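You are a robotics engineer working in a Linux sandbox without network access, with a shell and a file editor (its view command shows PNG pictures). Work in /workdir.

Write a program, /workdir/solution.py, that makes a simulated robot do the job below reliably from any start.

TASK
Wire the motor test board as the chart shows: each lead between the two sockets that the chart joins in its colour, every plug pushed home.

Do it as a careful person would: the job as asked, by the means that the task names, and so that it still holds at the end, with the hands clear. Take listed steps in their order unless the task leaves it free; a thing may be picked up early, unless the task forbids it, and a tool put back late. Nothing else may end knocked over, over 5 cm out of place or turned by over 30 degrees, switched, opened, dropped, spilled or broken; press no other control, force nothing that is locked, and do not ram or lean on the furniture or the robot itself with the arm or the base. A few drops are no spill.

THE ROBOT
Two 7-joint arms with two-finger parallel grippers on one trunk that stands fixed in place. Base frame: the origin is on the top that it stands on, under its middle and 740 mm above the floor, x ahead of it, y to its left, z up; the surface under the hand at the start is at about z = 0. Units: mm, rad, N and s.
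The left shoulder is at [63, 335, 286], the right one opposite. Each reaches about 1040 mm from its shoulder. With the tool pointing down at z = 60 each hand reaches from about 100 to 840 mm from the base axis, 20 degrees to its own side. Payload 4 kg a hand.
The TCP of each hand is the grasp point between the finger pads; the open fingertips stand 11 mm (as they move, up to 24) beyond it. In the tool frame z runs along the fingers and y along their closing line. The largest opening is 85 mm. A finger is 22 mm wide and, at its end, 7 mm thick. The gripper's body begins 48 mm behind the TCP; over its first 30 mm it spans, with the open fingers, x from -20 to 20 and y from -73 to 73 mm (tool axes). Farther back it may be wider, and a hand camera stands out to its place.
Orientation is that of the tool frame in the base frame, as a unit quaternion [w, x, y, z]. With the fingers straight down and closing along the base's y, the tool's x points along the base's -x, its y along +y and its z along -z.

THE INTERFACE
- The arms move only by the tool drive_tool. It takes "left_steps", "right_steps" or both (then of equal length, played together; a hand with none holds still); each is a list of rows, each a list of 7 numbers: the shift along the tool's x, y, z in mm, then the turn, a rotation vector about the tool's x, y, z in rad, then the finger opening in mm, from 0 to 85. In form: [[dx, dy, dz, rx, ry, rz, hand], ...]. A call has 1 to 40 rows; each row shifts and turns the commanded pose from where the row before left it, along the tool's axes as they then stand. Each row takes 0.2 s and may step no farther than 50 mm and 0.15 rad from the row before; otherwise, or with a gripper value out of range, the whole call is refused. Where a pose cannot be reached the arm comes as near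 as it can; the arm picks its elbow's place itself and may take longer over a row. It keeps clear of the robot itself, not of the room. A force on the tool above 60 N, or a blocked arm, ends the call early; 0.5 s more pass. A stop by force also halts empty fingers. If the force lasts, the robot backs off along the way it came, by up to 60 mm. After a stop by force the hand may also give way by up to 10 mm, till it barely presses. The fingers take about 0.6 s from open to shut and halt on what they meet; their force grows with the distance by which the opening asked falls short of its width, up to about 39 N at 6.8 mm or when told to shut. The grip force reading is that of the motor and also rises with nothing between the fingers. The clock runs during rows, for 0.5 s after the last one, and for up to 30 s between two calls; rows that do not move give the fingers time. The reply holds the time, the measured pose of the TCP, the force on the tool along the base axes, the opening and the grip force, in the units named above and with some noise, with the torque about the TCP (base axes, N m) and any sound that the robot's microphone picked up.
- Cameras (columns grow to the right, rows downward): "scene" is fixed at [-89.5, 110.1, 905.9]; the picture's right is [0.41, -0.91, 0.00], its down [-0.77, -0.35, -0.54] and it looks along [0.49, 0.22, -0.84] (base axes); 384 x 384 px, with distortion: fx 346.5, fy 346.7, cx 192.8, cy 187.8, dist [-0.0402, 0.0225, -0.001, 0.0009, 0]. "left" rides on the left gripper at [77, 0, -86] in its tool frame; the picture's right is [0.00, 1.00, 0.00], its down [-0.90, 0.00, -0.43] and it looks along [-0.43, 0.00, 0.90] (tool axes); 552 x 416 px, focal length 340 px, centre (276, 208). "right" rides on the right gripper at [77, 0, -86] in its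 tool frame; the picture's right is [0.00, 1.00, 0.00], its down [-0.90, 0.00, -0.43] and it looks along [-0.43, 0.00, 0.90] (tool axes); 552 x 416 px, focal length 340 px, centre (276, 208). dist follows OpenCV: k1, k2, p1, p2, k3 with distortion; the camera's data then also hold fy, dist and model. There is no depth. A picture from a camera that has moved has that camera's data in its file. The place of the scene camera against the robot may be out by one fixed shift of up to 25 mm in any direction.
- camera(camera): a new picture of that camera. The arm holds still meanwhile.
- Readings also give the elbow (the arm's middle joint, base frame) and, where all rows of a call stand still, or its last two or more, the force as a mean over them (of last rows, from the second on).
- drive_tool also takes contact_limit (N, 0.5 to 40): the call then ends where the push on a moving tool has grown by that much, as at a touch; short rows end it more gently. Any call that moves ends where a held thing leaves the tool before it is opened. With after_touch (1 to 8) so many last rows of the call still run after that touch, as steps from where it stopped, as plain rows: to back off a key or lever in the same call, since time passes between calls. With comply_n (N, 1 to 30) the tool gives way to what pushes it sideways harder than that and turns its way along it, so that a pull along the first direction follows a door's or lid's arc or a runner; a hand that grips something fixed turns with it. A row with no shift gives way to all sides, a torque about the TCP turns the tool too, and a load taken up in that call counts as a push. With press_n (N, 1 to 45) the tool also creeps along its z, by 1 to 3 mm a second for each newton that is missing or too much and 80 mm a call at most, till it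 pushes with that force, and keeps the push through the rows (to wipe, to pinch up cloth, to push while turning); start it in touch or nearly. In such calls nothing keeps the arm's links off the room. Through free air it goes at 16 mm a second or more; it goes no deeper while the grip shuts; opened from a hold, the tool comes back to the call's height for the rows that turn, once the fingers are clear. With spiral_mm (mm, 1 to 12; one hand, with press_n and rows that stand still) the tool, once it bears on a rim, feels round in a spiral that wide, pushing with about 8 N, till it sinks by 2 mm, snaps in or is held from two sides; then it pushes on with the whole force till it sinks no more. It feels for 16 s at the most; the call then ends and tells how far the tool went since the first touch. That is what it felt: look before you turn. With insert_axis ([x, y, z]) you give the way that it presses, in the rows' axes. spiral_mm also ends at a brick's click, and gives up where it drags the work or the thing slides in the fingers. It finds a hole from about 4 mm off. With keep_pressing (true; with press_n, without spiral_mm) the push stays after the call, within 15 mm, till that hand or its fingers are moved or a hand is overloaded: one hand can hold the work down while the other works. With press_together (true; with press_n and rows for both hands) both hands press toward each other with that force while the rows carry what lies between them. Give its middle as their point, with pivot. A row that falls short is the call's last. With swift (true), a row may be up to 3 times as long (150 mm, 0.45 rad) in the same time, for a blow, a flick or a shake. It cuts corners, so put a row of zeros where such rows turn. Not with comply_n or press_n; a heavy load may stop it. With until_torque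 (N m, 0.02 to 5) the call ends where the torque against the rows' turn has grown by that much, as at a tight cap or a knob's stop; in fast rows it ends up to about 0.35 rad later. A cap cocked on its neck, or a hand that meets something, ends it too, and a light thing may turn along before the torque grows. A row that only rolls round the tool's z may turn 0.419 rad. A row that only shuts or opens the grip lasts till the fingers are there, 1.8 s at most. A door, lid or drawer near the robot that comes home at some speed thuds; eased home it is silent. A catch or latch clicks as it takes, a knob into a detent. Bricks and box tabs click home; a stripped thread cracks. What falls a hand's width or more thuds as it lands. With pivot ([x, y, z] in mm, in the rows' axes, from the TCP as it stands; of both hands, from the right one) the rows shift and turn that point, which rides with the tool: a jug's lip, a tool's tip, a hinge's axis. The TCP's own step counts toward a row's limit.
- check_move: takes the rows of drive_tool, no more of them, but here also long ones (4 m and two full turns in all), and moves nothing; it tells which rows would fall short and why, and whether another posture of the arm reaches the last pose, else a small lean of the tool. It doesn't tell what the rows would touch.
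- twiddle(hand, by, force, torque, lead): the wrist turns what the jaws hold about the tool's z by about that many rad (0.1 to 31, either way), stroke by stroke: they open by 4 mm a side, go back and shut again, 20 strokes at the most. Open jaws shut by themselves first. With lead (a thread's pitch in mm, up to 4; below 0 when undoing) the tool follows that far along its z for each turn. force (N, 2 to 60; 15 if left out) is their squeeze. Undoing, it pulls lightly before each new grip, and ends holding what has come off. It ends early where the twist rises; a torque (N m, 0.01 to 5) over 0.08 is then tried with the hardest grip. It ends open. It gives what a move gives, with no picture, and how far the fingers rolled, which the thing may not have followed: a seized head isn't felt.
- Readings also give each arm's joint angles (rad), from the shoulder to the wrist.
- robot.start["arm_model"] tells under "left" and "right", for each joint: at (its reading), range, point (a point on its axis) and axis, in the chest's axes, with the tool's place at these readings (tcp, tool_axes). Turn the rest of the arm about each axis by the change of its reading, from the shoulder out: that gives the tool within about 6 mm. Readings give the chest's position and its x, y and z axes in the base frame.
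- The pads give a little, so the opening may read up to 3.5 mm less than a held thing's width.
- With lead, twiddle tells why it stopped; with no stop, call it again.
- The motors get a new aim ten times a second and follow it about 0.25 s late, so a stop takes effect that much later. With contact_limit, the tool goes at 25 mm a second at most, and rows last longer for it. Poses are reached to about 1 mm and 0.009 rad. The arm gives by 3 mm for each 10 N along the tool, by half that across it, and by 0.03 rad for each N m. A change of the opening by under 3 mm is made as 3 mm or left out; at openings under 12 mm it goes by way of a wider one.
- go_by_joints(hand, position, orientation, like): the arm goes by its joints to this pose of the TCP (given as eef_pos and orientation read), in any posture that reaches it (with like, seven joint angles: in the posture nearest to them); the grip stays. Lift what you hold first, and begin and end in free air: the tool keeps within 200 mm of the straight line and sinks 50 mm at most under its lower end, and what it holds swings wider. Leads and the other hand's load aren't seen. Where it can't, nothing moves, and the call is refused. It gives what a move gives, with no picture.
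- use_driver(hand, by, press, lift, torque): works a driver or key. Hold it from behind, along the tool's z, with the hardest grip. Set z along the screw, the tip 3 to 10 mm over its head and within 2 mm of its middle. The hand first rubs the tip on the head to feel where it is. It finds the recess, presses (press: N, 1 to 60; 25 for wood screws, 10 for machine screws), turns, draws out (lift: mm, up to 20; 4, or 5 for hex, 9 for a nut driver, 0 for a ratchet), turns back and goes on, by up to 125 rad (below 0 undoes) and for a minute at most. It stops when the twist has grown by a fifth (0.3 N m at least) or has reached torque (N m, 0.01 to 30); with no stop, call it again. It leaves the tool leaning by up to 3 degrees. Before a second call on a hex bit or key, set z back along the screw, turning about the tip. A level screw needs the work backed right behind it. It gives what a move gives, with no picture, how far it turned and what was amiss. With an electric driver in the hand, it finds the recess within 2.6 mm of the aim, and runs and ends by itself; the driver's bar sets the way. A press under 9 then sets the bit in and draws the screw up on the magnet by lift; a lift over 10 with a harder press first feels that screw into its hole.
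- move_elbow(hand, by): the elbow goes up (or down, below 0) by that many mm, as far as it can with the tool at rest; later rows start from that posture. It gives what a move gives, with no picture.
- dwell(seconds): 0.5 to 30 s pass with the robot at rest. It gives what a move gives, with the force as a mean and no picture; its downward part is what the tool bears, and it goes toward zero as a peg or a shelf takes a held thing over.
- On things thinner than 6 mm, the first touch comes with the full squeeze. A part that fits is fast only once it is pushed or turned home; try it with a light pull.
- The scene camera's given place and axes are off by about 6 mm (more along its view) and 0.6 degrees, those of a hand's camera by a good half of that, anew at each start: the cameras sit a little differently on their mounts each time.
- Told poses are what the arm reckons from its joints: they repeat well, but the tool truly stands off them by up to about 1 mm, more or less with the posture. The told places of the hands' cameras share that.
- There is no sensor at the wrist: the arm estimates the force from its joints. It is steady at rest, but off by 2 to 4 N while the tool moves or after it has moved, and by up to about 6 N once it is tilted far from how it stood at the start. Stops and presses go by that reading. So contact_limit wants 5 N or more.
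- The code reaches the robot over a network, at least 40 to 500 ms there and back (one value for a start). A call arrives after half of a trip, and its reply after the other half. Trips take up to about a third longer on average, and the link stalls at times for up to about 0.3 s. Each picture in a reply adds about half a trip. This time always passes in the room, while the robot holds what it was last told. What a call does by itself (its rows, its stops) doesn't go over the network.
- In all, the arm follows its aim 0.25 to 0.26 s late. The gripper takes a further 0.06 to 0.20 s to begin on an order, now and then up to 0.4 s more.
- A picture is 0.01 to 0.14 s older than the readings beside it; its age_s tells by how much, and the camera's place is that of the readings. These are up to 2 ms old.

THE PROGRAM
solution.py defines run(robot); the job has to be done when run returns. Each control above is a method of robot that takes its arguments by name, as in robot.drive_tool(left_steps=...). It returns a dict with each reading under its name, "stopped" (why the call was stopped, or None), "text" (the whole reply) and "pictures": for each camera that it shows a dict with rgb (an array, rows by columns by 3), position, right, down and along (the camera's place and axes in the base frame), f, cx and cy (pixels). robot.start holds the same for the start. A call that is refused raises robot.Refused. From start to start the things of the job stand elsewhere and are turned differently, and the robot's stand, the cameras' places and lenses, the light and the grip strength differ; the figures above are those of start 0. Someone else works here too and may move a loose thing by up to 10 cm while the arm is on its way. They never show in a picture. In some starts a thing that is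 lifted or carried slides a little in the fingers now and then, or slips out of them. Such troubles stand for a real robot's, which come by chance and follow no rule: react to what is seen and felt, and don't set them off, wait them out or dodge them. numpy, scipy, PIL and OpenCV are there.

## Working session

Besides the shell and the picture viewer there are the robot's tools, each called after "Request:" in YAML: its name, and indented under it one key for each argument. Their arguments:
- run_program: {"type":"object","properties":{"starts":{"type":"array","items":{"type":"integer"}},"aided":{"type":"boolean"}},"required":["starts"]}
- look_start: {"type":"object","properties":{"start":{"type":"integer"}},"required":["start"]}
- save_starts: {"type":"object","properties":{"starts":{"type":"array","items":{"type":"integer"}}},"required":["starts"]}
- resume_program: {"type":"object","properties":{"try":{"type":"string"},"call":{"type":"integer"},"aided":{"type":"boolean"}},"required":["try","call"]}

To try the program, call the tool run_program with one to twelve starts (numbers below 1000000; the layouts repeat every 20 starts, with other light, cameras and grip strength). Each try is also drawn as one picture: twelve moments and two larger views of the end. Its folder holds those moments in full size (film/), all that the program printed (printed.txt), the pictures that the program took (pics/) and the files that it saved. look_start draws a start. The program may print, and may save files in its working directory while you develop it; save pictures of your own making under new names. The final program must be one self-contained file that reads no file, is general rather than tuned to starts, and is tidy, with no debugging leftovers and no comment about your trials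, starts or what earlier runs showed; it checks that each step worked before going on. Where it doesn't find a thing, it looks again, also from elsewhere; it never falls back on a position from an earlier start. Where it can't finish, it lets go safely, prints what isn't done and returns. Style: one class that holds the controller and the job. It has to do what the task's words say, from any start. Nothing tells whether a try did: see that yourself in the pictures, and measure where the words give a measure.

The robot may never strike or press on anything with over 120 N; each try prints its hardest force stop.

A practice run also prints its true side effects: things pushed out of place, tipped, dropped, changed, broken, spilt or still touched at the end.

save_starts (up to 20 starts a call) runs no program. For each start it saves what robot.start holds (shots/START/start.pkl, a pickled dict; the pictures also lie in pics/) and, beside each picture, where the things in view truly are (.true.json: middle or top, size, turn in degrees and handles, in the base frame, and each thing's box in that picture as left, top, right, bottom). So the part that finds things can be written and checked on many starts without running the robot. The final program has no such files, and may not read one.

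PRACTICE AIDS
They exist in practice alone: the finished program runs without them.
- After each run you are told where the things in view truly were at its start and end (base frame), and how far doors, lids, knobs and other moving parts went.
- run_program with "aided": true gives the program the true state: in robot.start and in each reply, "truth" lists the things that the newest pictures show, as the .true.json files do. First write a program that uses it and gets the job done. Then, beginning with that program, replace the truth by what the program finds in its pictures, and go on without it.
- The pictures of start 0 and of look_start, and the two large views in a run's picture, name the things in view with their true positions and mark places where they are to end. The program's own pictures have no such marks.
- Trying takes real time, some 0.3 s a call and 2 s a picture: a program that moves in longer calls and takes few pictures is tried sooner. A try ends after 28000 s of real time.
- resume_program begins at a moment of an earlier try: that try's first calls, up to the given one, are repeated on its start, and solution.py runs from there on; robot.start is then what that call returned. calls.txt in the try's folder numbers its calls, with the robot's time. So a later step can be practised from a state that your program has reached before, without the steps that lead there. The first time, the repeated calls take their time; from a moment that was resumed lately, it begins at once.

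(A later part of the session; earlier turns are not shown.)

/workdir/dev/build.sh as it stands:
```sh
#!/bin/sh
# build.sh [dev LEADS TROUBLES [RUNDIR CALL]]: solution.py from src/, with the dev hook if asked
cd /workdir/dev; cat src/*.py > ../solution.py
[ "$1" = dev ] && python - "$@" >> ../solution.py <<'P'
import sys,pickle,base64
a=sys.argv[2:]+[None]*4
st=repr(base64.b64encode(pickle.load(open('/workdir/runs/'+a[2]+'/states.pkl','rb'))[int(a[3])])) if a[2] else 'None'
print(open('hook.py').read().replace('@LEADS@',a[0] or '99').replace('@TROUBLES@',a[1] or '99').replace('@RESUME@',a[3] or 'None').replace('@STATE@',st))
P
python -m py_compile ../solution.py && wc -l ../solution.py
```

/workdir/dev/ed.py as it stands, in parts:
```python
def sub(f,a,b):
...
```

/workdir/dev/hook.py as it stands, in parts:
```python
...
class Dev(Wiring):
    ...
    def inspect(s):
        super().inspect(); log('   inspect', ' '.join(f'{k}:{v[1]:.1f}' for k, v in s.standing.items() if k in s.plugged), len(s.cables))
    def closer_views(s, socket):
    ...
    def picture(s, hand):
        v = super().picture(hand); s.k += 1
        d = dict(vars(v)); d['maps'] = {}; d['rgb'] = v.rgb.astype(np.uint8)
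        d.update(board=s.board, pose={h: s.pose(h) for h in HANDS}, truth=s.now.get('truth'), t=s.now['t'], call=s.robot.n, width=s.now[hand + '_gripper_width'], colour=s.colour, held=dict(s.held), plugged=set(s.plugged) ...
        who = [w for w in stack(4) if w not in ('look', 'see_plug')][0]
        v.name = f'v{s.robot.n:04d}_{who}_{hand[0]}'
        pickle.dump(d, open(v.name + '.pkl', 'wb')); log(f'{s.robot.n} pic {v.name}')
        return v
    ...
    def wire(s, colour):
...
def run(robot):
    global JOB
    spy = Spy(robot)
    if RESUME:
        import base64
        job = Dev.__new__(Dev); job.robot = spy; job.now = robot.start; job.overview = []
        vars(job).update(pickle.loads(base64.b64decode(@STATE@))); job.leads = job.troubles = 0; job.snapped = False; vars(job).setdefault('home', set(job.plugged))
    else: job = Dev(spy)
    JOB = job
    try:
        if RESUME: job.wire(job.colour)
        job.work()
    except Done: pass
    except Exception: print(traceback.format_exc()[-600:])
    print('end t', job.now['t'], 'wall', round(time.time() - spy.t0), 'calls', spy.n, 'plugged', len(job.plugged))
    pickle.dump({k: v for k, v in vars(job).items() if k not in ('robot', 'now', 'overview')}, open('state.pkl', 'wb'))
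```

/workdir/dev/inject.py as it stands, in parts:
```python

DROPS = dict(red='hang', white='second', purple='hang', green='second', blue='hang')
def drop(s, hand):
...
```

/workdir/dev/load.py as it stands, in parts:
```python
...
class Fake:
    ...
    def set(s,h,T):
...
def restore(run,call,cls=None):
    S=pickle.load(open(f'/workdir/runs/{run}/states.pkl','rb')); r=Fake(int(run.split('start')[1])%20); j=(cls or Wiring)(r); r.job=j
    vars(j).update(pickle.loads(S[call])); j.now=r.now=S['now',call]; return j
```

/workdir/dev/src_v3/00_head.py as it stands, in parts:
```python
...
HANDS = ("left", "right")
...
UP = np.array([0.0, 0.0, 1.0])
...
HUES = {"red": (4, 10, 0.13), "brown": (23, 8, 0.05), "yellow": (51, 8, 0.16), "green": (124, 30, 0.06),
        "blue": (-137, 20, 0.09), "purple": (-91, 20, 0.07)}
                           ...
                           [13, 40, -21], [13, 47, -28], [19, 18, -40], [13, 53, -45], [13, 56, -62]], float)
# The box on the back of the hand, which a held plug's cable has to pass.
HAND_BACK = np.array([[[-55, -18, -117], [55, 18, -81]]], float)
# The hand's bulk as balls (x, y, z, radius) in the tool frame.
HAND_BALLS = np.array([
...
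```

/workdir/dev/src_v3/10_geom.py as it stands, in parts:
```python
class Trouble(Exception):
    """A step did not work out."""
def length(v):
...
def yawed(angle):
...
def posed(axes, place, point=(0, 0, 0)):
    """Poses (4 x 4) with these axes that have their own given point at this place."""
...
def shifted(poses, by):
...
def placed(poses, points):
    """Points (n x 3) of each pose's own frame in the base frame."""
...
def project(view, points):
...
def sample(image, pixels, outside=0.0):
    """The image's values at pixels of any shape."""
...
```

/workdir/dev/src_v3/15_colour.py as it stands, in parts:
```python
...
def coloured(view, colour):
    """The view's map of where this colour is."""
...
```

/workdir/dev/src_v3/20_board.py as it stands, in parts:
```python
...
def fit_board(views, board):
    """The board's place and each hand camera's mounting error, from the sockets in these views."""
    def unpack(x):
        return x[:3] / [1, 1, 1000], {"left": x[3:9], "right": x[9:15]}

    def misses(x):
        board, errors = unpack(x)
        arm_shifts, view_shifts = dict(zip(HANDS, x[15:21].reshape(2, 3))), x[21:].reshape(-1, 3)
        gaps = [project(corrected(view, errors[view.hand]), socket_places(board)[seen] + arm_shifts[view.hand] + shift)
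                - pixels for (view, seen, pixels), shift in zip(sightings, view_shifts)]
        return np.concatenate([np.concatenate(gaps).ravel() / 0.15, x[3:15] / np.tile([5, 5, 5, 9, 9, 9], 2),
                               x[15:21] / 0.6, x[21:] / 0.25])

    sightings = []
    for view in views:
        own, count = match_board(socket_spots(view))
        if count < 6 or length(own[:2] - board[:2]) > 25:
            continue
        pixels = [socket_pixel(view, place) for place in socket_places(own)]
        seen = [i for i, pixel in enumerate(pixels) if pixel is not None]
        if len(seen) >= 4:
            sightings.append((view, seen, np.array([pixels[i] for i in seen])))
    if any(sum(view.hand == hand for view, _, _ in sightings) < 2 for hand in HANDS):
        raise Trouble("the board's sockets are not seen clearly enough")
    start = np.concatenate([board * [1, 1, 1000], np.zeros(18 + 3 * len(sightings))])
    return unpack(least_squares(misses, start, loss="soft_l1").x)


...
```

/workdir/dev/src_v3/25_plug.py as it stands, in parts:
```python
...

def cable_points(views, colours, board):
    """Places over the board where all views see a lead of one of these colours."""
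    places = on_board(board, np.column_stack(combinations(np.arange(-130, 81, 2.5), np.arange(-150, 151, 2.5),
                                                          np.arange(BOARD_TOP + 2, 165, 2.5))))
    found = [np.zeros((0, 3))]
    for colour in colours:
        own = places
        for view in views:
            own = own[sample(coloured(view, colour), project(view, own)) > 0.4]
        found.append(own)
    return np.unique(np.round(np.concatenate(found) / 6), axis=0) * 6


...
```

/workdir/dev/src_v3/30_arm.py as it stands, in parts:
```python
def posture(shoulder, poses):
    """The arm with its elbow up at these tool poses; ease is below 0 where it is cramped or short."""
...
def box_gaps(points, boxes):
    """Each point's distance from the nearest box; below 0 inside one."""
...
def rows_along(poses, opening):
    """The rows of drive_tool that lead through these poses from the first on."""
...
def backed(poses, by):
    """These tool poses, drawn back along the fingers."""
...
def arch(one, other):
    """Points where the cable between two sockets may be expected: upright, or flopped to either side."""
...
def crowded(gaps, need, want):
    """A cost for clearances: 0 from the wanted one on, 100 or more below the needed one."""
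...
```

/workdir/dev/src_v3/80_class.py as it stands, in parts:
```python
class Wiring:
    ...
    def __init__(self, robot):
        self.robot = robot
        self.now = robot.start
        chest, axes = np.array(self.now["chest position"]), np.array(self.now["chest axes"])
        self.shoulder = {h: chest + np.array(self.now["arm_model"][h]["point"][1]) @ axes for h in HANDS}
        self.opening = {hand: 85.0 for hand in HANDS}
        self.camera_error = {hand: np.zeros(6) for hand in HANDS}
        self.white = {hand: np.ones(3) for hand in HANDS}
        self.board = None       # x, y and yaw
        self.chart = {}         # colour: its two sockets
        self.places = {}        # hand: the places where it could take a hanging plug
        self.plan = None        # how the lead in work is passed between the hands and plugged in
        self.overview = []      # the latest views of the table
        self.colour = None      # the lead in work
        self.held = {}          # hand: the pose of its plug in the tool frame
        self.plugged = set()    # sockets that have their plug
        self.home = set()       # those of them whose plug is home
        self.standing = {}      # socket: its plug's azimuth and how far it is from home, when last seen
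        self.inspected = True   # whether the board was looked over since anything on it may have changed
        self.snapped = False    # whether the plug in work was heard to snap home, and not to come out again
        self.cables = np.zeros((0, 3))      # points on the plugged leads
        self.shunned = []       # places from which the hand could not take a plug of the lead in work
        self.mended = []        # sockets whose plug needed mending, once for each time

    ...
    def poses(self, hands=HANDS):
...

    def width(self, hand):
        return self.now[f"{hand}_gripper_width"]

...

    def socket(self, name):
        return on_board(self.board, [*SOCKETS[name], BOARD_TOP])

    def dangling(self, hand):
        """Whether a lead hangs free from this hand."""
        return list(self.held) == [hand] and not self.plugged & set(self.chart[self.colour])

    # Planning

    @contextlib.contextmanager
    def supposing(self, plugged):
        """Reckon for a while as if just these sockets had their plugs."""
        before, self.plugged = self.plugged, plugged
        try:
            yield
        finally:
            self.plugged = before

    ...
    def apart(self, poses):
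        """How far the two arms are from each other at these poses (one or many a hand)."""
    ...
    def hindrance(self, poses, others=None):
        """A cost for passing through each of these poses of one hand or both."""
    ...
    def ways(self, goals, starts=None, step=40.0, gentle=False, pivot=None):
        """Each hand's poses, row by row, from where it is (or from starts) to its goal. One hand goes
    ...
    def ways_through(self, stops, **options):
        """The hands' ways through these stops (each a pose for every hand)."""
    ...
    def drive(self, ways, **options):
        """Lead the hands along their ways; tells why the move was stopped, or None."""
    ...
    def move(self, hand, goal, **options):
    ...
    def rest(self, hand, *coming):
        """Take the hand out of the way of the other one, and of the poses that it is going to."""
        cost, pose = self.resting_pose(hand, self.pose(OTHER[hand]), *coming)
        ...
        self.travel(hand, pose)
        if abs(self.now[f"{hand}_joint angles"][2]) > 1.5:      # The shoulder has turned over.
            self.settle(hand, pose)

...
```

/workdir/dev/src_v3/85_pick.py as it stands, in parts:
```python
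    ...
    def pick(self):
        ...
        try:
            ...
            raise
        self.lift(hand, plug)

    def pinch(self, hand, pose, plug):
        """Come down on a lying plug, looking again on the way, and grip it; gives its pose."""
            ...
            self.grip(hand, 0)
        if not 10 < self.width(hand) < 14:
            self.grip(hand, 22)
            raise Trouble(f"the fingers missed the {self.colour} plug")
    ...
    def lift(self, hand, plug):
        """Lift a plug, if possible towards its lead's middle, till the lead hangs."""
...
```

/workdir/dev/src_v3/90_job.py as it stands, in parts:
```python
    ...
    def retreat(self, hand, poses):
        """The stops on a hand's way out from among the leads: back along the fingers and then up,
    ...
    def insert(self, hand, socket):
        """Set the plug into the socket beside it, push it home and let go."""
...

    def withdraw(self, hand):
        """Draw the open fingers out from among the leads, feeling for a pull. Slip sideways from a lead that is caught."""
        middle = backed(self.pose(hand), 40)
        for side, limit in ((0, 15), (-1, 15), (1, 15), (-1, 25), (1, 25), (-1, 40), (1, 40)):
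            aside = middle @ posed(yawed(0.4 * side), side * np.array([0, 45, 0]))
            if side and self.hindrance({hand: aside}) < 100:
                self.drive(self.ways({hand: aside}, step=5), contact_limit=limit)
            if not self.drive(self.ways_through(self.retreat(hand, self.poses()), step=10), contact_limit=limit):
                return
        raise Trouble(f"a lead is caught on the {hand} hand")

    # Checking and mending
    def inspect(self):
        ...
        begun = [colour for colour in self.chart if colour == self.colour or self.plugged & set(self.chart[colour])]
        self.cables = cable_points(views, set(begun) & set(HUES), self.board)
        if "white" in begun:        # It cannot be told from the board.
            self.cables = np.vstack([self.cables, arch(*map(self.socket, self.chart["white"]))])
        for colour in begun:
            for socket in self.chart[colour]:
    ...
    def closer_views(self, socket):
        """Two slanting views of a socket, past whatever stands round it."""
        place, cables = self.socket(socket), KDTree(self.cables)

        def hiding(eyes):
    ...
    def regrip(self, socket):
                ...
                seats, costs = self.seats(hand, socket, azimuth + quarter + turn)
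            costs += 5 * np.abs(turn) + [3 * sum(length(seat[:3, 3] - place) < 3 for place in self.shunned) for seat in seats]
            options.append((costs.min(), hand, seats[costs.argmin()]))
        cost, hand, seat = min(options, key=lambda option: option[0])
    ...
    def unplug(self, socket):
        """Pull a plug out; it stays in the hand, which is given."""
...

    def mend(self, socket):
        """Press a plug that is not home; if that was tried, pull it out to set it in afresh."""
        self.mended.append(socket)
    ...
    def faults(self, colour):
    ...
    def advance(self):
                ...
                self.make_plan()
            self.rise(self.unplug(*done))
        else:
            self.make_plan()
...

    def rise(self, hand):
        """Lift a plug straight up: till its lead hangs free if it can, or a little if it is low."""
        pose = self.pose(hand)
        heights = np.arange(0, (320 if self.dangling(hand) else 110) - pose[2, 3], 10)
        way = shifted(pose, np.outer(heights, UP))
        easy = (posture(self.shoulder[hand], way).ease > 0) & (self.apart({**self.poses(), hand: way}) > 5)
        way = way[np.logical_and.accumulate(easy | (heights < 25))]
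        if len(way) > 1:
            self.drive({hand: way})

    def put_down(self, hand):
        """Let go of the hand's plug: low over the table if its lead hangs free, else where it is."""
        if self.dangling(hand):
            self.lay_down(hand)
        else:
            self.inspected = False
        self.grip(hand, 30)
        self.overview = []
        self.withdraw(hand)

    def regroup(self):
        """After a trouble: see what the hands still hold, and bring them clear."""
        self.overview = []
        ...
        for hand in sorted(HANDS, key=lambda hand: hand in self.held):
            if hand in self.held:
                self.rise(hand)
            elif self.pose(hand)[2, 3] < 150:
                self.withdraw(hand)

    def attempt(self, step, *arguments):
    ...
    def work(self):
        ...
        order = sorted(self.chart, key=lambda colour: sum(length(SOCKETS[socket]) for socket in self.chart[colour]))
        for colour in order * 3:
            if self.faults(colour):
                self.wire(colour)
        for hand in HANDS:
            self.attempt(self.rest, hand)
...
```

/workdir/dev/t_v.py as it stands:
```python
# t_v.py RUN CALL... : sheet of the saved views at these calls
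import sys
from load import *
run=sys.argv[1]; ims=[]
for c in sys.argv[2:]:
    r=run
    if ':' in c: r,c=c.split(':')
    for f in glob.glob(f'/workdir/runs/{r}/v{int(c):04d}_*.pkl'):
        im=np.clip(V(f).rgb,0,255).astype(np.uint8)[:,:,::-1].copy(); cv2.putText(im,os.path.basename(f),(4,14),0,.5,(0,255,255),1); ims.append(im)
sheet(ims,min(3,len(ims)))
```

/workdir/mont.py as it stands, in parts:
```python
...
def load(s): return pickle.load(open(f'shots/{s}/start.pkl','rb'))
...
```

```bash
cd /workdir/dev; export OMP_NUM_THREADS=1; cat ed.py; cat > e1.py <<'E'
from ed import sub
H,P,A,C,K,J=(f'src/{n}.py' for n in ('00_head','25_plug','30_arm','80_class','85_pick','90_job'))
sub(H,'''# The box on the back of the hand, which a held plug's cable has to pass.
HAND_BACK = np.array([[[-55, -18, -117], [55, 18, -81]]], float)
''','''# The box on the back of the hand, which a held plug's cable has to pass, and the space that the fingers sweep.
HAND_BACK = np.array([[[-55, -18, -117], [55, 18, -81]]], float)
FINGER_PATH = np.array([[[-11, -19, -140], [11, 19, 0]]], float)
''')
sub(P,'''def cable_points(views, colours, board):
    """Places over the board where all views see a lead of one of these colours."""
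''','''def cable_points(views, colour, board):
    """Places over the board where all views see the lead of this colour."""
''')
sub(P,'''    found = [np.zeros((0, 3))]
    for colour in colours:
        own = places
        for view in views:
            own = own[sample(coloured(view, colour), project(view, own)) > 0.4]
        found.append(own)
    return np.unique(np.round(np.concatenate(found) / 6), axis=0) * 6
''','''    for view in views:
        places = places[sample(coloured(view, colour), project(view, places)) > 0.4]
    return np.unique(np.round(places / 6), axis=0) * 6
''')
sub(C,'''        self.cables = np.zeros((0, 3))      # points on the plugged leads
''','''        self.strands = {}       # colour: points on its lead, where that was last seen over the board
''')
sub(C,'''    def width(self, hand):
''','''    def contorted(self, hand):
        """Whether the arm's shoulder or wrist has turned over."""
        angles = self.now[f"{hand}_joint angles"]
        return abs(angles[2]) > 1.5 or angles[5] < 0

    def width(self, hand):
''')
sub(C,'''    # Planning

''','''    @property
    def cables(self):
        """Points on the leads over the board, but for the one in work."""
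        return np.vstack([np.zeros((0, 3)), *(points for colour, points in self.strands.items() if colour != self.colour)])

    # Planning

''')
sub(C,'''        if abs(self.now[f"{hand}_joint angles"][2]) > 1.5:      # The shoulder has turned over.
''','''        if self.contorted(hand):
''')
sub(K,'''        self.lift(hand, plug)

''','''        if len(self.strands.pop(self.colour, ())) > 10:
            self.rise(hand)
        else:
            self.lift(hand, plug)

''')
sub(K,'''        if not 10 < self.width(hand) < 14:
''','''        if not 10 < self.width(hand) < 17.6:      # It may lie on an edge.
''')
sub(J,'''    def withdraw(self, hand):
        """Draw the open fingers out from among the leads, feeling for a pull. Slip sideways from a lead that is caught."""
        middle = backed(self.pose(hand), 40)
        for side, limit in ((0, 15), (-1, 15), (1, 15), (-1, 25), (1, 25), (-1, 40), (1, 40)):
            aside = middle @ posed(yawed(0.4 * side), side * np.array([0, 45, 0]))
            if side and self.hindrance({hand: aside}) < 100:
                self.drive(self.ways({hand: aside}, step=5), contact_limit=limit)
            if not self.drive(self.ways_through(self.retreat(hand, self.poses()), step=10), contact_limit=limit):
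                return
        raise Trouble(f"a lead is caught on the {hand} hand")
''','''    # Getting out from among the leads

    def way_back(self, hand):
        return self.ways_through(self.retreat(hand, self.poses()), step=10)

    def way_up(self, hand):
        """The way straight up for a hand with a plug: till its lead hangs free if it can, or a little if it is low."""
        pose = self.pose(hand)
        heights = np.arange(0, max((320 if self.dangling(hand) else 110) - pose[2, 3], 1), 10)
        way = shifted(pose, np.outer(heights, UP))
        easy = (posture(self.shoulder[hand], way).ease > 0) & (self.apart({**self.poses(), hand: way}) > 5)
        return {hand: way[np.logical_and.accumulate(easy | (heights < 25))]}

    def slip_out(self, hand, way, limits=(15, 25, 40)):
        """Take the hand along way(hand), feeling for a pull, and slip sideways from a lead
        that is caught; each time it may pull harder. Tells whether it got out."""
        middle = backed(self.pose(hand), 40)
        for limit, side in [(limits[0], 0), *itertools.product(limits, (-1, 1))]:
            aside = middle @ posed(yawed(0.4 * side), side * np.array([0, 45, 0]))
            if side and self.hindrance({hand: aside}) < 100:
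                self.drive(self.ways({hand: aside}, step=5), contact_limit=limit)
            if not self.drive(way(hand), contact_limit=limit):
                return True
        return False

    def withdraw(self, hand):
        if not self.slip_out(hand, self.way_back):
            raise Trouble(f"a lead is caught on the {hand} hand")

    def rise(self, hand):
        if not self.slip_out(hand, self.way_up):
            raise Trouble(f"the {self.colour} lead is caught")
''')
sub(J,'''        self.cables = cable_points(views, set(begun) & set(HUES), self.board)
        if "white" in begun:        # It cannot be told from the board.
            self.cables = np.vstack([self.cables, arch(*map(self.socket, self.chart["white"]))])
''','''        # The white cable cannot be told from the board.
        self.strands = {colour: cable_points(views, colour, self.board) if colour in HUES
                        else arch(*map(self.socket, self.chart[colour])) for colour in begun}
''')
sub(J,'''        place, cables = self.socket(socket), KDTree(self.cables)
''','''        place, cables = self.socket(socket), KDTree(np.vstack(list(self.strands.values())))
''')
sub(J,'''            costs += 5 * np.abs(turn) + [3 * sum(length(seat[:3, 3] - place) < 3 for place in self.shunned) for seat in seats]
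''','''            gaps = box_gaps(placed(np.linalg.inv(seats), np.vstack([self.cables, 999 * UP])), FINGER_PATH).min(-1)
            costs += 4 * crowded(gaps, -np.inf, 15) + 5 * np.abs(turn)
            costs += [3 * sum(length(seat[:3, 3] - place) < 3 for place in self.shunned) for seat in seats]
''')
sub(J,'''    def mend(self, socket):
''','''    def take_up(self, socket):
        """Take a lead off the board by the one plug that is in. If another lead has got between the fingers, put it back."""
        hand = self.unplug(socket)
        over = self.pose(hand)
        if not self.slip_out(hand, self.way_back, [15]):
            self.move(hand, over, step=10)
            self.insert(hand, socket)
            raise Trouble(f"another lead is caught with the {self.colour} plug")
        self.rise(hand)

    def mend(self, socket):
''')
sub(J,'''            self.rise(self.unplug(*done))
''','''            self.take_up(*done)
''')
sub(J,'''    def rise(self, hand):
        """Lift a plug straight up: till its lead hangs free if it can, or a little if it is low."""
        pose = self.pose(hand)
        heights = np.arange(0, (320 if self.dangling(hand) else 110) - pose[2, 3], 10)
        way = shifted(pose, np.outer(heights, UP))
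        easy = (posture(self.shoulder[hand], way).ease > 0) & (self.apart({**self.poses(), hand: way}) > 5)
        way = way[np.logical_and.accumulate(easy | (heights < 25))]
        if len(way) > 1:
            self.drive({hand: way})

''','')
sub(J,'''            if hand in self.held:
                self.rise(hand)
            elif self.pose(hand)[2, 3] < 150:
                self.withdraw(hand)
''','''            if self.dangling(hand):
                self.rise(hand)
            elif hand in self.held:
                self.drive(self.way_up(hand))
            elif self.pose(hand)[2, 3] < 150:
                self.withdraw(hand)
        for hand in HANDS:
            if self.board is not None and (hand not in self.held or self.dangling(hand) and self.contorted(hand)):
                self.rest(hand)
''')
sub(J,'''        for colour in order * 3:
            if self.faults(colour):
                self.wire(colour)
''','''        failures = dict.fromkeys(order, 0)
        for _ in range(3 * len(order)):
            left = [colour for colour in order if self.faults(colour) and failures[colour] < 3]
            if left:
                self.wire(min(left, key=failures.get))
                failures[self.colour] += bool(self.faults(self.colour))
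''')
E
python e1.py; grep -n "cables" hook.py; sed -i "s/cables=s.cables)/strands=s.strands)/; s/len(s.cables))/{c[0]: len(p) for c, p in s.strands.items()})/" hook.py
python - <<'E'
import re
t=open('/workdir/dev/hook.py').read()
t=t.replace("job.leads = job.troubles = 0;","vars(job).setdefault('strands', {'old': vars(job).pop('cables', None)}); job.leads = job.troubles = 0;")
open('/workdir/dev/hook.py','w').write(t)
t=open('/workdir/dev/load.py').read()
t=t.replace("j.now=r.now=S['now',call]; return j","j.now=r.now=S['now',call]\n    if 'cables' in vars(j): j.strands={'old':vars(j).pop('cables')}\n    return j")
open('/workdir/dev/load.py','w').write(t)
E
grep -n "inspect" brief.py; ./build.sh dev 99 14; python -m pyflakes src/*.py 2>/dev/null | head -0; python - <<'E'
from load import *
print(rows_along(np.eye(4)[None],3).shape)
E
```

```text
def sub(f,a,b):
    f='/workdir/dev/'+f; s=open(f).read(); assert s.count(a)>=1,(f,a); open(f,'w').write(s.replace(a,b,1))
def swap(f,start,end,new):
    "replace from the line that begins with start up to the one that begins with end (None: end of file)"
    f='/workdir/dev/'+f; s=open(f).read(); a=s.index(start); b=s.index(end,a+1) if end else len(s); open(f,'w').write(s[:a]+new+s[b:])
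79:        super().inspect(); log('   inspect', ' '.join(f'{k}:{v[1]:.1f}' for k, v in s.standing.items() if k in s.plugged), len(s.cables))
89:        d.update(board=s.board, pose={h: s.pose(h) for h in HANDS}, truth=s.now.get('truth'), t=s.now['t'], call=s.robot.n, width=s.now[hand + '_gripper_width'], colour=s.colour, held=dict(s.held), plugged=set(s.plugged), plan=s.plan, cables=s.cables)
12:    elif l.startswith('   inspect'): out+=l[10:]
2072 ../solution.py
(0, 7)
```

```bash
cd /workdir/dev; export OMP_NUM_THREADS=1; python - <<'E'
from ed import sub
sub('src/90_job.py',"np.vstack([self.cables, 999 * UP])), FINGER_PATH).min(-1)","self.cables), FINGER_PATH).min(-1, initial=99)")
from load import *
print(box_gaps(placed(np.linalg.inv(np.array([np.eye(4)]*3)),np.zeros((0,3))),FINGER_PATH).min(-1,initial=99))
t=open('inject.py').read()
t=t.replace("red='hang', white='second', purple='hang', green='second', blue='hang'","red='second', white='second', purple='hang', green='second', blue='second'")
open('inject.py','w').write(t)
E
./build.sh dev 99 24; cat inject.py >> ../solution.py; python t_plan.py 3 | tail -3 | cut -c1-200
```

```text
[99. 99. 99.]
2072 ../solution.py
3: 8s
Traceback (most recent call last):
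  File "/workdir/dev/t_plan.py", line 51, in <module>
    a,b=(j.socket(x) for x in CH[c]); u=np.linspace(0,np.pi,40)[:,None]; j.cables=np.vstack([j.cables,(a+b)/2+(a-b)/2*np.cos(u)+UP*36+np.sin(u)*68*(UP*np.cos(f:=FL[c])+np.cross(UP,unit(a-b))*np.sin(f))])
                                                                         ^^^^^^^^
AttributeError: property 'cables' of 'J' object has no setter
```

```bash
cd /workdir/dev; export OMP_NUM_THREADS=1; sed -i 's/j.cables=np.vstack(\[j.cables,(a+b)/j.strands[c]=np.vstack([(a+b)/' t_plan.py; python t_plan.py 3 | tail -3 | cut -c1-200
```

```text
  green l:A az-5 k0.8 z188 r:START az-60 k0.0 z188 c6.0 rows310 ease0.04 8s/4
  blue l:N az40 k0.0 z188 r:COM az20 k0.0 z188 c3.5 rows292 ease0.19 10s/2
  brown r:IN az-40 k0.7 z188 l:L az10 k0.4 z188 c5.4 rows262 ease0.09 8s/2
```

Request:
run_program:
  starts: [62,63,72,74,77]
  aided: true

```text
start 62: the program ran to its end; ended at 1998 s after 952 calls; force stops 0; side effects: none; picture: runs/030_start62/film.png
truly, at the start (base frame, mm): blue lead middle [450.0, 289.0, 3.0]; blue plug middle [363.0, 371.0, 6.0], turned 47.0 degrees; blue plug middle [537.0, 209.0, 6.0], turned 47.0 degrees; brown lead middle [455.0, 382.0, 3.0]; brown plug middle [351.0, 440.0, 6.0], turned 61.0 degrees; brown plug middle [559.0, 325.0, 6.0], turned 61.0 degrees; white lead middle [175.0, 99.0, 3.0]; white plug middle [129.0, 208.0, 6.0], turned 18.0 degrees; white plug middle [235.0, -3.0, 6.0], turned 32.0 degrees; yellow lead middle [557.0, 240.0, 3.0]; yellow plug middle [464.0, 314.0, 6.0], turned 52.0 degrees; yellow plug middle [651.0, 168.0, 6.0], turned 52.0 degrees; red lead middle [159.0, 38.0, 3.0]; red plug middle [78.0, 125.0, 6.0], turned 41.0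 degrees; red plug middle [244.0, -46.0, 6.0], turned 46.0 degrees; green lead middle [577.0, 352.0, 3.0]
truly, at the end (base frame, mm): blue lead middle [429.0, 230.0, 102.0]; blue plug middle [440.0, 196.0, 41.0], turned -69.0 degrees; blue plug middle [394.0, 250.0, 41.0], turned 170.0 degrees; brown lead middle [329.0, 270.0, 109.0]; brown plug middle [318.0, 251.0, 41.0], turned -125.0 degrees; brown plug middle [355.0, 289.0, 41.0], turned 151.0 degrees; white lead middle [356.0, 164.0, 104.0]; white plug middle [307.0, 163.0, 41.0], turned 28.0 degrees; white plug middle [412.0, 168.0, 41.0], turned 120.0 degrees; yellow lead middle [358.0, 146.0, 66.0]; yellow plug middle [383.0, 140.0, 41.0], turned -20.0 degrees; yellow plug middle [332.0, 187.0, 41.0], turned 71.0 degrees; red lead middle [344.0, 161.0, 94.0]; red plug middle [357.0, 212.0, 41.0], turned -49.0 degrees; red plug middle [355.0, 112.0, 41.0], turned -80.0 degrees; green lead middle [276.0, 83.0, 70.0]
Trouble: a plug has slipped from the fingers
Trouble: a plug has slipped from the fingers
Trouble: a plug has slipped from the fingers
Trouble: a plug has slipped from the fingers
Trouble: a plug has slipped from the fingers
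end t 1998.3 wall 2672 calls 952 plugged 14

start 63: the program ran to its end; ended at 1992 s after 885 calls; force stops 0; side effects: none; picture: runs/030_start63/film.png
truly, at the start (base frame, mm): blue lead middle [364.0, 127.0, 3.0]; blue plug middle [245.0, 132.0, 6.0], turned 88.0 degrees; blue plug middle [483.0, 123.0, 6.0], turned 88.0 degrees; brown lead middle [328.0, 202.0, 3.0]; brown plug middle [209.0, 203.0, 6.0], turned 90.0 degrees; brown plug middle [447.0, 203.0, 6.0], turned 90.0 degrees; white lead middle [374.0, -197.0, 3.0]; white plug middle [265.0, -244.0, 6.0], turned 113.0 degrees; white plug middle [482.0, -148.0, 6.0], turned 117.0 degrees; yellow lead middle [400.0, 184.0, 3.0]; yellow plug middle [281.0, 173.0, 6.0], turned 96.0 degrees; yellow plug middle [518.0, 197.0, 6.0], turned 96.0 degrees; red lead middle [250.0, -228.0, 7.0]; red plug middle [133.0, -221.0, 6.0], turned 95.0 degrees; red plug middle [360.0, -270.0, 7.0], turned 59.0 degrees; green lead middle [406.0, 260.0, 3.0]
truly, at the end (base frame, mm): blue lead middle [290.0, 67.0, 100.0]; blue plug middle [322.0, 50.0, 41.0], turned -158.0 degrees; blue plug middle [252.0, 55.0, 42.0], turned 141.0 degrees; brown lead middle [170.0, 26.0, 77.0]; brown plug middle [197.0, 2.0, 41.0], turned -19.0 degrees; brown plug middle [197.0, 55.0, 42.0], turned 115.0 degrees; white lead middle [305.0, -40.0, 89.0]; white plug middle [252.0, -68.0, 41.0], turned -41.0 degrees; white plug middle [322.0, 10.0, 41.0], turned -109.0 degrees; yellow lead middle [288.0, -53.0, 67.0]; yellow plug middle [322.0, -30.0, 41.0], turned 19.0 degrees; yellow plug middle [252.0, -33.0, 41.0], turned 141.0 degrees; red lead middle [294.0, -22.0, 98.0]; red plug middle [322.0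, -70.0, 42.0], turned 151.0 degrees; red plug middle [252.0, 2.0, 41.0], turned 91.0 degrees; green lead middle [286.0, -135.0, 104.0]
Trouble: a plug has slipped from the fingers
Trouble: a plug has slipped from the fingers
Trouble: a plug has slipped from the fingers
Trouble: a plug has slipped from the fingers
Trouble: a plug has slipped from the fingers
end t 1991.5 wall 2564 calls 885 plugged 14

start 72: the program ran to its end; ended at 2589 s after 1233 calls; force stops 0; side effects: none; picture: runs/030_start72/film.png
truly, at the start (base frame, mm): blue lead middle [566.0, 396.0, 3.0]; blue plug middle [480.0, 478.0, 6.0], turned 47.0 degrees; blue plug middle [653.0, 315.0, 6.0], turned 47.0 degrees; brown lead middle [667.0, 476.0, 5.0]; brown plug middle [557.0, 519.0, 6.0], turned 69.0 degrees; brown plug middle [774.0, 424.0, 6.0], turned 58.0 degrees; white lead middle [301.0, 185.0, 3.0]; white plug middle [225.0, 277.0, 6.0], turned 37.0 degrees; white plug middle [378.0, 95.0, 6.0], turned 37.0 degrees; yellow lead middle [627.0, 308.0, 3.0]; yellow plug middle [529.0, 375.0, 6.0], turned 56.0 degrees; yellow plug middle [726.0, 242.0, 6.0], turned 56.0 degrees; red lead middle [366.0, 102.0, 6.0]; red plug middle [305.0, 205.0, 6.0], turned 29.0 degrees; red plug middle [433.0, 5.0, 6.0], turned 37.0 degrees; green lead middle [673.0, 462.0, 3.0]
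truly, at the end (base frame, mm): blue lead middle [529.0, 314.0, 65.0]; blue plug middle [546.0, 303.0, 41.0], turned 52.0 degrees; blue plug middle [500.0, 356.0, 41.0], turned -19.0 degrees; brown lead middle [441.0, 374.0, 110.0]; brown plug middle [461.0, 395.0, 41.0], turned -9.0 degrees; brown plug middle [424.0, 357.0, 41.0], turned -10.0 degrees; white lead middle [455.0, 280.0, 95.0]; white plug middle [518.0, 274.0, 41.0], turned -54.0 degrees; white plug middle [413.0, 269.0, 41.0], turned 100.0 degrees; yellow lead middle [461.0, 248.0, 70.0]; yellow plug middle [438.0, 293.0, 41.0], turned 178.0 degrees; yellow plug middle [489.0, 246.0, 41.0], turned 162.0 degrees; red lead middle [442.0, 269.0, 81.0]; red plug middle [463.0, 318.0, 42.0], turned 39.0 degrees; red plug middle [461.0, 218.0, 41.0], turned 12.0 degrees; green lead middle [395.0, 204.0, 61.0]
Trouble: the red plug has not found socket HIGH
Trouble: a plug has slipped from the fingers
Trouble: the fingers missed the plug in socket HIGH
Trouble: the plug in socket HIGH does not come out
Trouble: a plug has slipped from the fingers
Trouble: a plug has slipped from the fingers
Trouble: a plug has slipped from the fingers
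Trouble: a hand fell short of its pose
Trouble: the fingers missed the hanging green plug
Trouble: a plug has slipped from the fingers
Trouble: no blue plug is seen to hang still
Trouble: no blue plug is seen to hang still
Trouble: no blue plug is seen to hang still
end t 2589.3 wall 3611 calls 1233 plugged 14

start 74: the program ran to its end; ended at 3518 s after 1613 calls; force stops 0; side effects: blue lead a is still touched; picture: runs/030_start74/film.png
truly, at the start (base frame, mm): blue lead middle [638.0, 395.0, 3.0]; blue plug middle [549.0, 474.0, 6.0], turned 49.0 degrees; blue plug middle [728.0, 316.0, 6.0], turned 49.0 degrees; brown lead middle [686.0, 431.0, 3.0]; brown plug middle [597.0, 510.0, 6.0], turned 49.0 degrees; brown plug middle [775.0, 353.0, 6.0], turned 49.0 degrees; white lead middle [408.0, 126.0, 3.0]; white plug middle [346.0, 227.0, 6.0], turned 32.0 degrees; white plug middle [471.0, 25.0, 6.0], turned 32.0 degrees; yellow lead middle [622.0, 465.0, 3.0]; yellow plug middle [545.0, 555.0, 6.0], turned 36.0 degrees; yellow plug middle [708.0, 383.0, 6.0], turned 45.0 degrees; red lead middle [255.0, 259.0, 3.0]; red plug middle [187.0, 356.0, 6.0], turned 35.0 degrees; red plug middle [324.0, 161.0, 6.0], turned 35.0 degrees; green lead middle [608.0, 628.0, 3.0]
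truly, at the end (base frame, mm): blue lead middle [333.0, 53.0, 359.0]; blue plug middle [345.0, 16.0, 400.0], turned 165.0 degrees; blue plug middle [328.0, 50.0, 299.0], turned 165.0 degrees; brown lead middle [442.0, 444.0, 110.0]; brown plug middle [461.0, 465.0, 41.0], turned -11.0 degrees; brown plug middle [424.0, 428.0, 41.0], turned -11.0 degrees; white lead middle [466.0, 343.0, 97.0]; white plug middle [518.0, 345.0, 41.0], turned -40.0 degrees; white plug middle [413.0, 339.0, 41.0], turned 90.0 degrees; yellow lead middle [454.0, 321.0, 69.0]; yellow plug middle [489.0, 317.0, 41.0], turned -18.0 degrees; yellow plug middle [438.0, 364.0, 41.0], turned -11.0 degrees; red lead middle [475.0, 330.0, 98.0]; red plug middle [463.0, 389.0, 41.0], turned -17.0 degrees; red plug middle [461.0, 288.0, 41.0], turned -79.0 degrees; green lead middle [416.0, 272.0, 78.0]
Trouble: a plug has slipped from the fingers
Trouble: a plug has slipped from the fingers
Trouble: a plug has slipped from the fingers
Trouble: a plug has slipped from the fingers
Trouble: a plug has slipped from the fingers
Trouble: a plug has slipped from the fingers
Trouble: the fingers missed the plug in socket COM
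Trouble: no blue plug is seen to hang still
Trouble: no blue plug is seen to hang still
Trouble: no blue plug is seen to hang still
Trouble: no blue plug is seen to hang still
Trouble: no blue plug is seen to hang still
Trouble: no blue plug is seen to hang still
Trouble: no blue plug is seen to hang still
Trouble: no blue plug is seen to hang still
Trouble: no blue plug is seen to hang still
Trouble: no blue plug is seen to hang still
Trouble: no blue plug is seen to hang still
Trouble: no blue plug is seen to hang still
Trouble: no blue plug is seen to hang still
Trouble: no blue plug is seen to hang still
Trouble: no blue plug is seen to hang still
Trouble: no blue plug is seen to hang still
Trouble: no blue plug is seen to hang still
1613 no blue plug is seen to hang still
end t 3517.8 wall 4358 calls 1613 plugged 12

start 77: the program ran to its end; ended at 1577 s after 997 calls; force stops 0; side effects: none; picture: runs/030_start77/film.png
truly, at the start (base frame, mm): blue lead middle [247.0, 52.0, 3.0]; blue plug middle [129.0, 34.0, 6.0], turned 99.0 degrees; blue plug middle [364.0, 71.0, 6.0], turned 99.0 degrees; brown lead middle [460.0, 170.0, 3.0]; brown plug middle [341.0, 168.0, 6.0], turned 91.0 degrees; brown plug middle [579.0, 173.0, 6.0], turned 91.0 degrees; white lead middle [406.0, -291.0, 6.0]; white plug middle [297.0, -335.0, 6.0], turned 119.0 degrees; white plug middle [523.0, -270.0, 6.0], turned 95.0 degrees; yellow lead middle [377.0, 106.0, 3.0]; yellow plug middle [259.0, 119.0, 6.0], turned 84.0 degrees; yellow plug middle [496.0, 95.0, 6.0], turned 84.0 degrees; red lead middle [301.0, -285.0, 3.0]; red plug middle [185.0, -260.0, 6.0], turned 79.0 degrees; red plug middle [418.0, -309.0, 6.0], turned 79.0 degrees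; green lead middle [358.0, 215.0, 3.0]
truly, at the end (base frame, mm): blue lead middle [247.0, 52.0, 3.0]; blue plug middle [129.0, 34.0, 6.0], turned 99.0 degrees; blue plug middle [364.0, 71.0, 6.0], turned 99.0 degrees; white lead middle [367.0, -263.0, 3.0]; white plug middle [248.0, -256.0, 6.0], turned 87.0 degrees; white plug middle [486.0, -269.0, 6.0], turned 87.0 degrees; yellow lead middle [430.0, -404.0, 8.0]; yellow plug middle [542.0, -400.0, 10.0], turned -91.0 degrees; red lead middle [439.0, -118.0, 73.0]; red plug middle [372.0, -120.0, 41.0], turned 91.0 degrees; red plug middle [486.0, -67.0, 13.0], turned 51.0 degrees; green plug middle [240.0, 201.0, 6.0], turned 97.0 degrees; purple lead middle [295.0, -356.0, 3.0]; purple plug middle [181.0, -324.0, 6.0], turned 74.0 degrees; purple plug middle [410.0, -386.0, 6.0], turned 74.0 degrees; grey capacitor cover middle [357.0, 315.0, 24.0], turned -90.0 degrees
Trouble: no yellow plug is seen to hang still
Trouble: no yellow plug is seen to hang still
Trouble: no yellow plug is seen to hang still
Trouble: no yellow plug is seen to hang still
Trouble: no yellow plug is seen to hang still
Trouble: no yellow plug is seen to hang still
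Trouble: no yellow plug is seen to hang still
Trouble: no yellow plug is seen to hang still
Trouble: no yellow plug is seen to hang still
Trouble: no yellow plug is seen to hang still
Trouble: no yellow plug is seen to hang still
Trouble: no yellow plug is seen to hang still
Trouble: no yellow plug is seen to hang still
Trouble: no yellow plug is seen to hang still
Trouble: no yellow plug is seen to hang still
Trouble: no yellow plug is seen to hang still
Trouble: no yellow plug is seen to hang still
Trouble: no yellow plug is seen to hang still
Trouble: no yellow plug is seen to hang still
Trouble: no yellow plug is seen to hang still
Trouble: no yellow plug is seen to hang still
Trouble: no yellow plug is seen to hang still
Trouble: no yellow plug is seen to hang still
Trouble: no yellow plug is seen to hang still
997 a plug has slipped from the fingers
end t 1576.9 wall 1893 calls 997 plugged 1
```

```bash
cd /workdir/dev; export OMP_NUM_THREADS=1; python sum.py 030_start77 | cut -c1-300; awk '{n=$1; if($1=="==")n=$2; if(n+0>0)c=n+0; if(c>=20&&c<=80)print}' /workdir/runs/030_start77/log.txt | grep -v " pic \|travel<watch" | cut -c1-170 | head -50; python t_v.py 030_start77 $(ls /workdir/runs/030_start77 | grep "watch" | cut -c2-5 | head -6)
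```

```text
## 030_start77
28 yellow . nohang nohang nohang nohang nohang nohang nohang nohang nohang nohang nohang nohang nohang !50 no yellow plug is seen to hang still nohang nohang nohang nohang nohang nohang nohang nohang nohang nohang nohang nohang nohang !81 no yellow plug is seen to hang still nohang nohang nohang noh
929 red . . . . p0.5 ~thud !994 a plug has slipped from the fingers
21 t=46  travel<look r=10 | [ 265.2 -111.4  255.7] F[ 0.1 -3.  -0.7] w85.1
23 t=48  travel<look r=9 | [288.3 -62.9 145.5] F[-1.1 -2.6 -0.3] w85.1
board [ 331.5 -100.4    0. ] {'left': array([-1. ,  0.5,  2.1, -3.1,  2.1, -5.6]), 'right': array([-3.1,  3.2, -4.9, -1. , -3.9, -0.8])} {'left': array([1.1, 1. , 0.9]), 
25 t=56  travel<rest r=23 | [  66.7 -677.3  352.3] F[ 0.6 -1.9 -0.6] w85.1
26 t=58 go_by_joints settle<travel hand=right | [  64.1 -674.4  356.7] F[ 0.4 -2.  -0.7] w85.1
27 t=63  travel<look l=21 | [379.9 -56.6 334.2] F[ 1.  -0.7  1.3] w85.1
== 28 advance yellow held=[] plugged=[]
29 t=84  travel<rest l=21 | [356.9 505.5 356.7] F[ 1.5 -1.1  0.6] w85.1
30 t=87  travel<look r=15 | [ 249.3 -365.3  313.8] F[-0.2 -1.4 -1.4] w85.1
32 t=90  travel<look r=5 | [ 421.6 -379.6  315.8] F[ 0.9 -0.3  0.2] w85.1
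34 t=95  travel<rest r=17 | [ 167.9 -720.8  354.1] F[-0.3 -1.9  0.8] w85.1
35 t=98  travel<look l=9 | [412.3 190.  315.7] F[ 0.9 -2.2  0. ] w85.1
37 t=100  travel<look l=4 | [266.1 201.8 315.9] F[-0.1  0.  -1.7] w85.1
39 t=108  travel<rest l=21 | [ 63.1 735.  357.3] F[-0.5 -0.2  1.3] w85.1
40 t=109 move_elbow raise_elbows<travel hand=left by=26.093444985735573 | [ 63.1 735.  357.5] F[-0.4 -0.1  1.7] w85.1
41 t=116  travel<pinch r=31 | [262.4 118.5 174. ] F[ 0.5 -1.9 -0.1] w85.1
42 t=118 move_elbow raise_elbows<travel hand=right by=56.8948810452124 | [262.7 118.2 174.7] F[-0.7 -2.  -1.6] w85.1
44 t=120  travel<pinch r=3 | [263.5 118.3  72.5] F[ 0.6 -1.3 -0.2] w29.7
46 t=122  pinch<pick r=4 | [261.7 119.   48.8] F[-0.2 -1.7 -2.5] w21.4
47 t=124  pinch<pick r=6 contact_limit=9 | [260.5 118.7  28.3] F[-0.9 -1.5 -0.5] w21.4
48 t=125  grip<pinch r=1 | [261.1 117.8  28.2] F[-0.7 -1.2 -0.5] w11.9
49 t=126  lift<pick r=4 | [260.8 118.3  88.5] F[ 0.  -1.2 -0.6] w11.9
50 t=131  lift<pick r=15 | [360.2 107.5 298.1] F[-1.3 -1.1  0.6] w11.9
== 50 advance yellow held=['right'] plugged=[]
51 t=142  travel<take r=40 | [414.5 -99.  415.4] F[-0.1 -0.4 -1.2] w11.9
52 t=145  travel<take r=12 | [ 411.  -127.3  421.6] F[ 0.7 -2.1 -0.9] w11.9
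   no hanging plug
   no hanging plug
   no hanging plug
   no hanging plug
   no hanging plug
   no hanging plug
   no hanging plug
   no hanging plug
   no hanging plug
   no hanging plug
   no hanging plug
   no hanging plug
   no hanging plug
!! TROUBLE no yellow plug is seen to hang still
```

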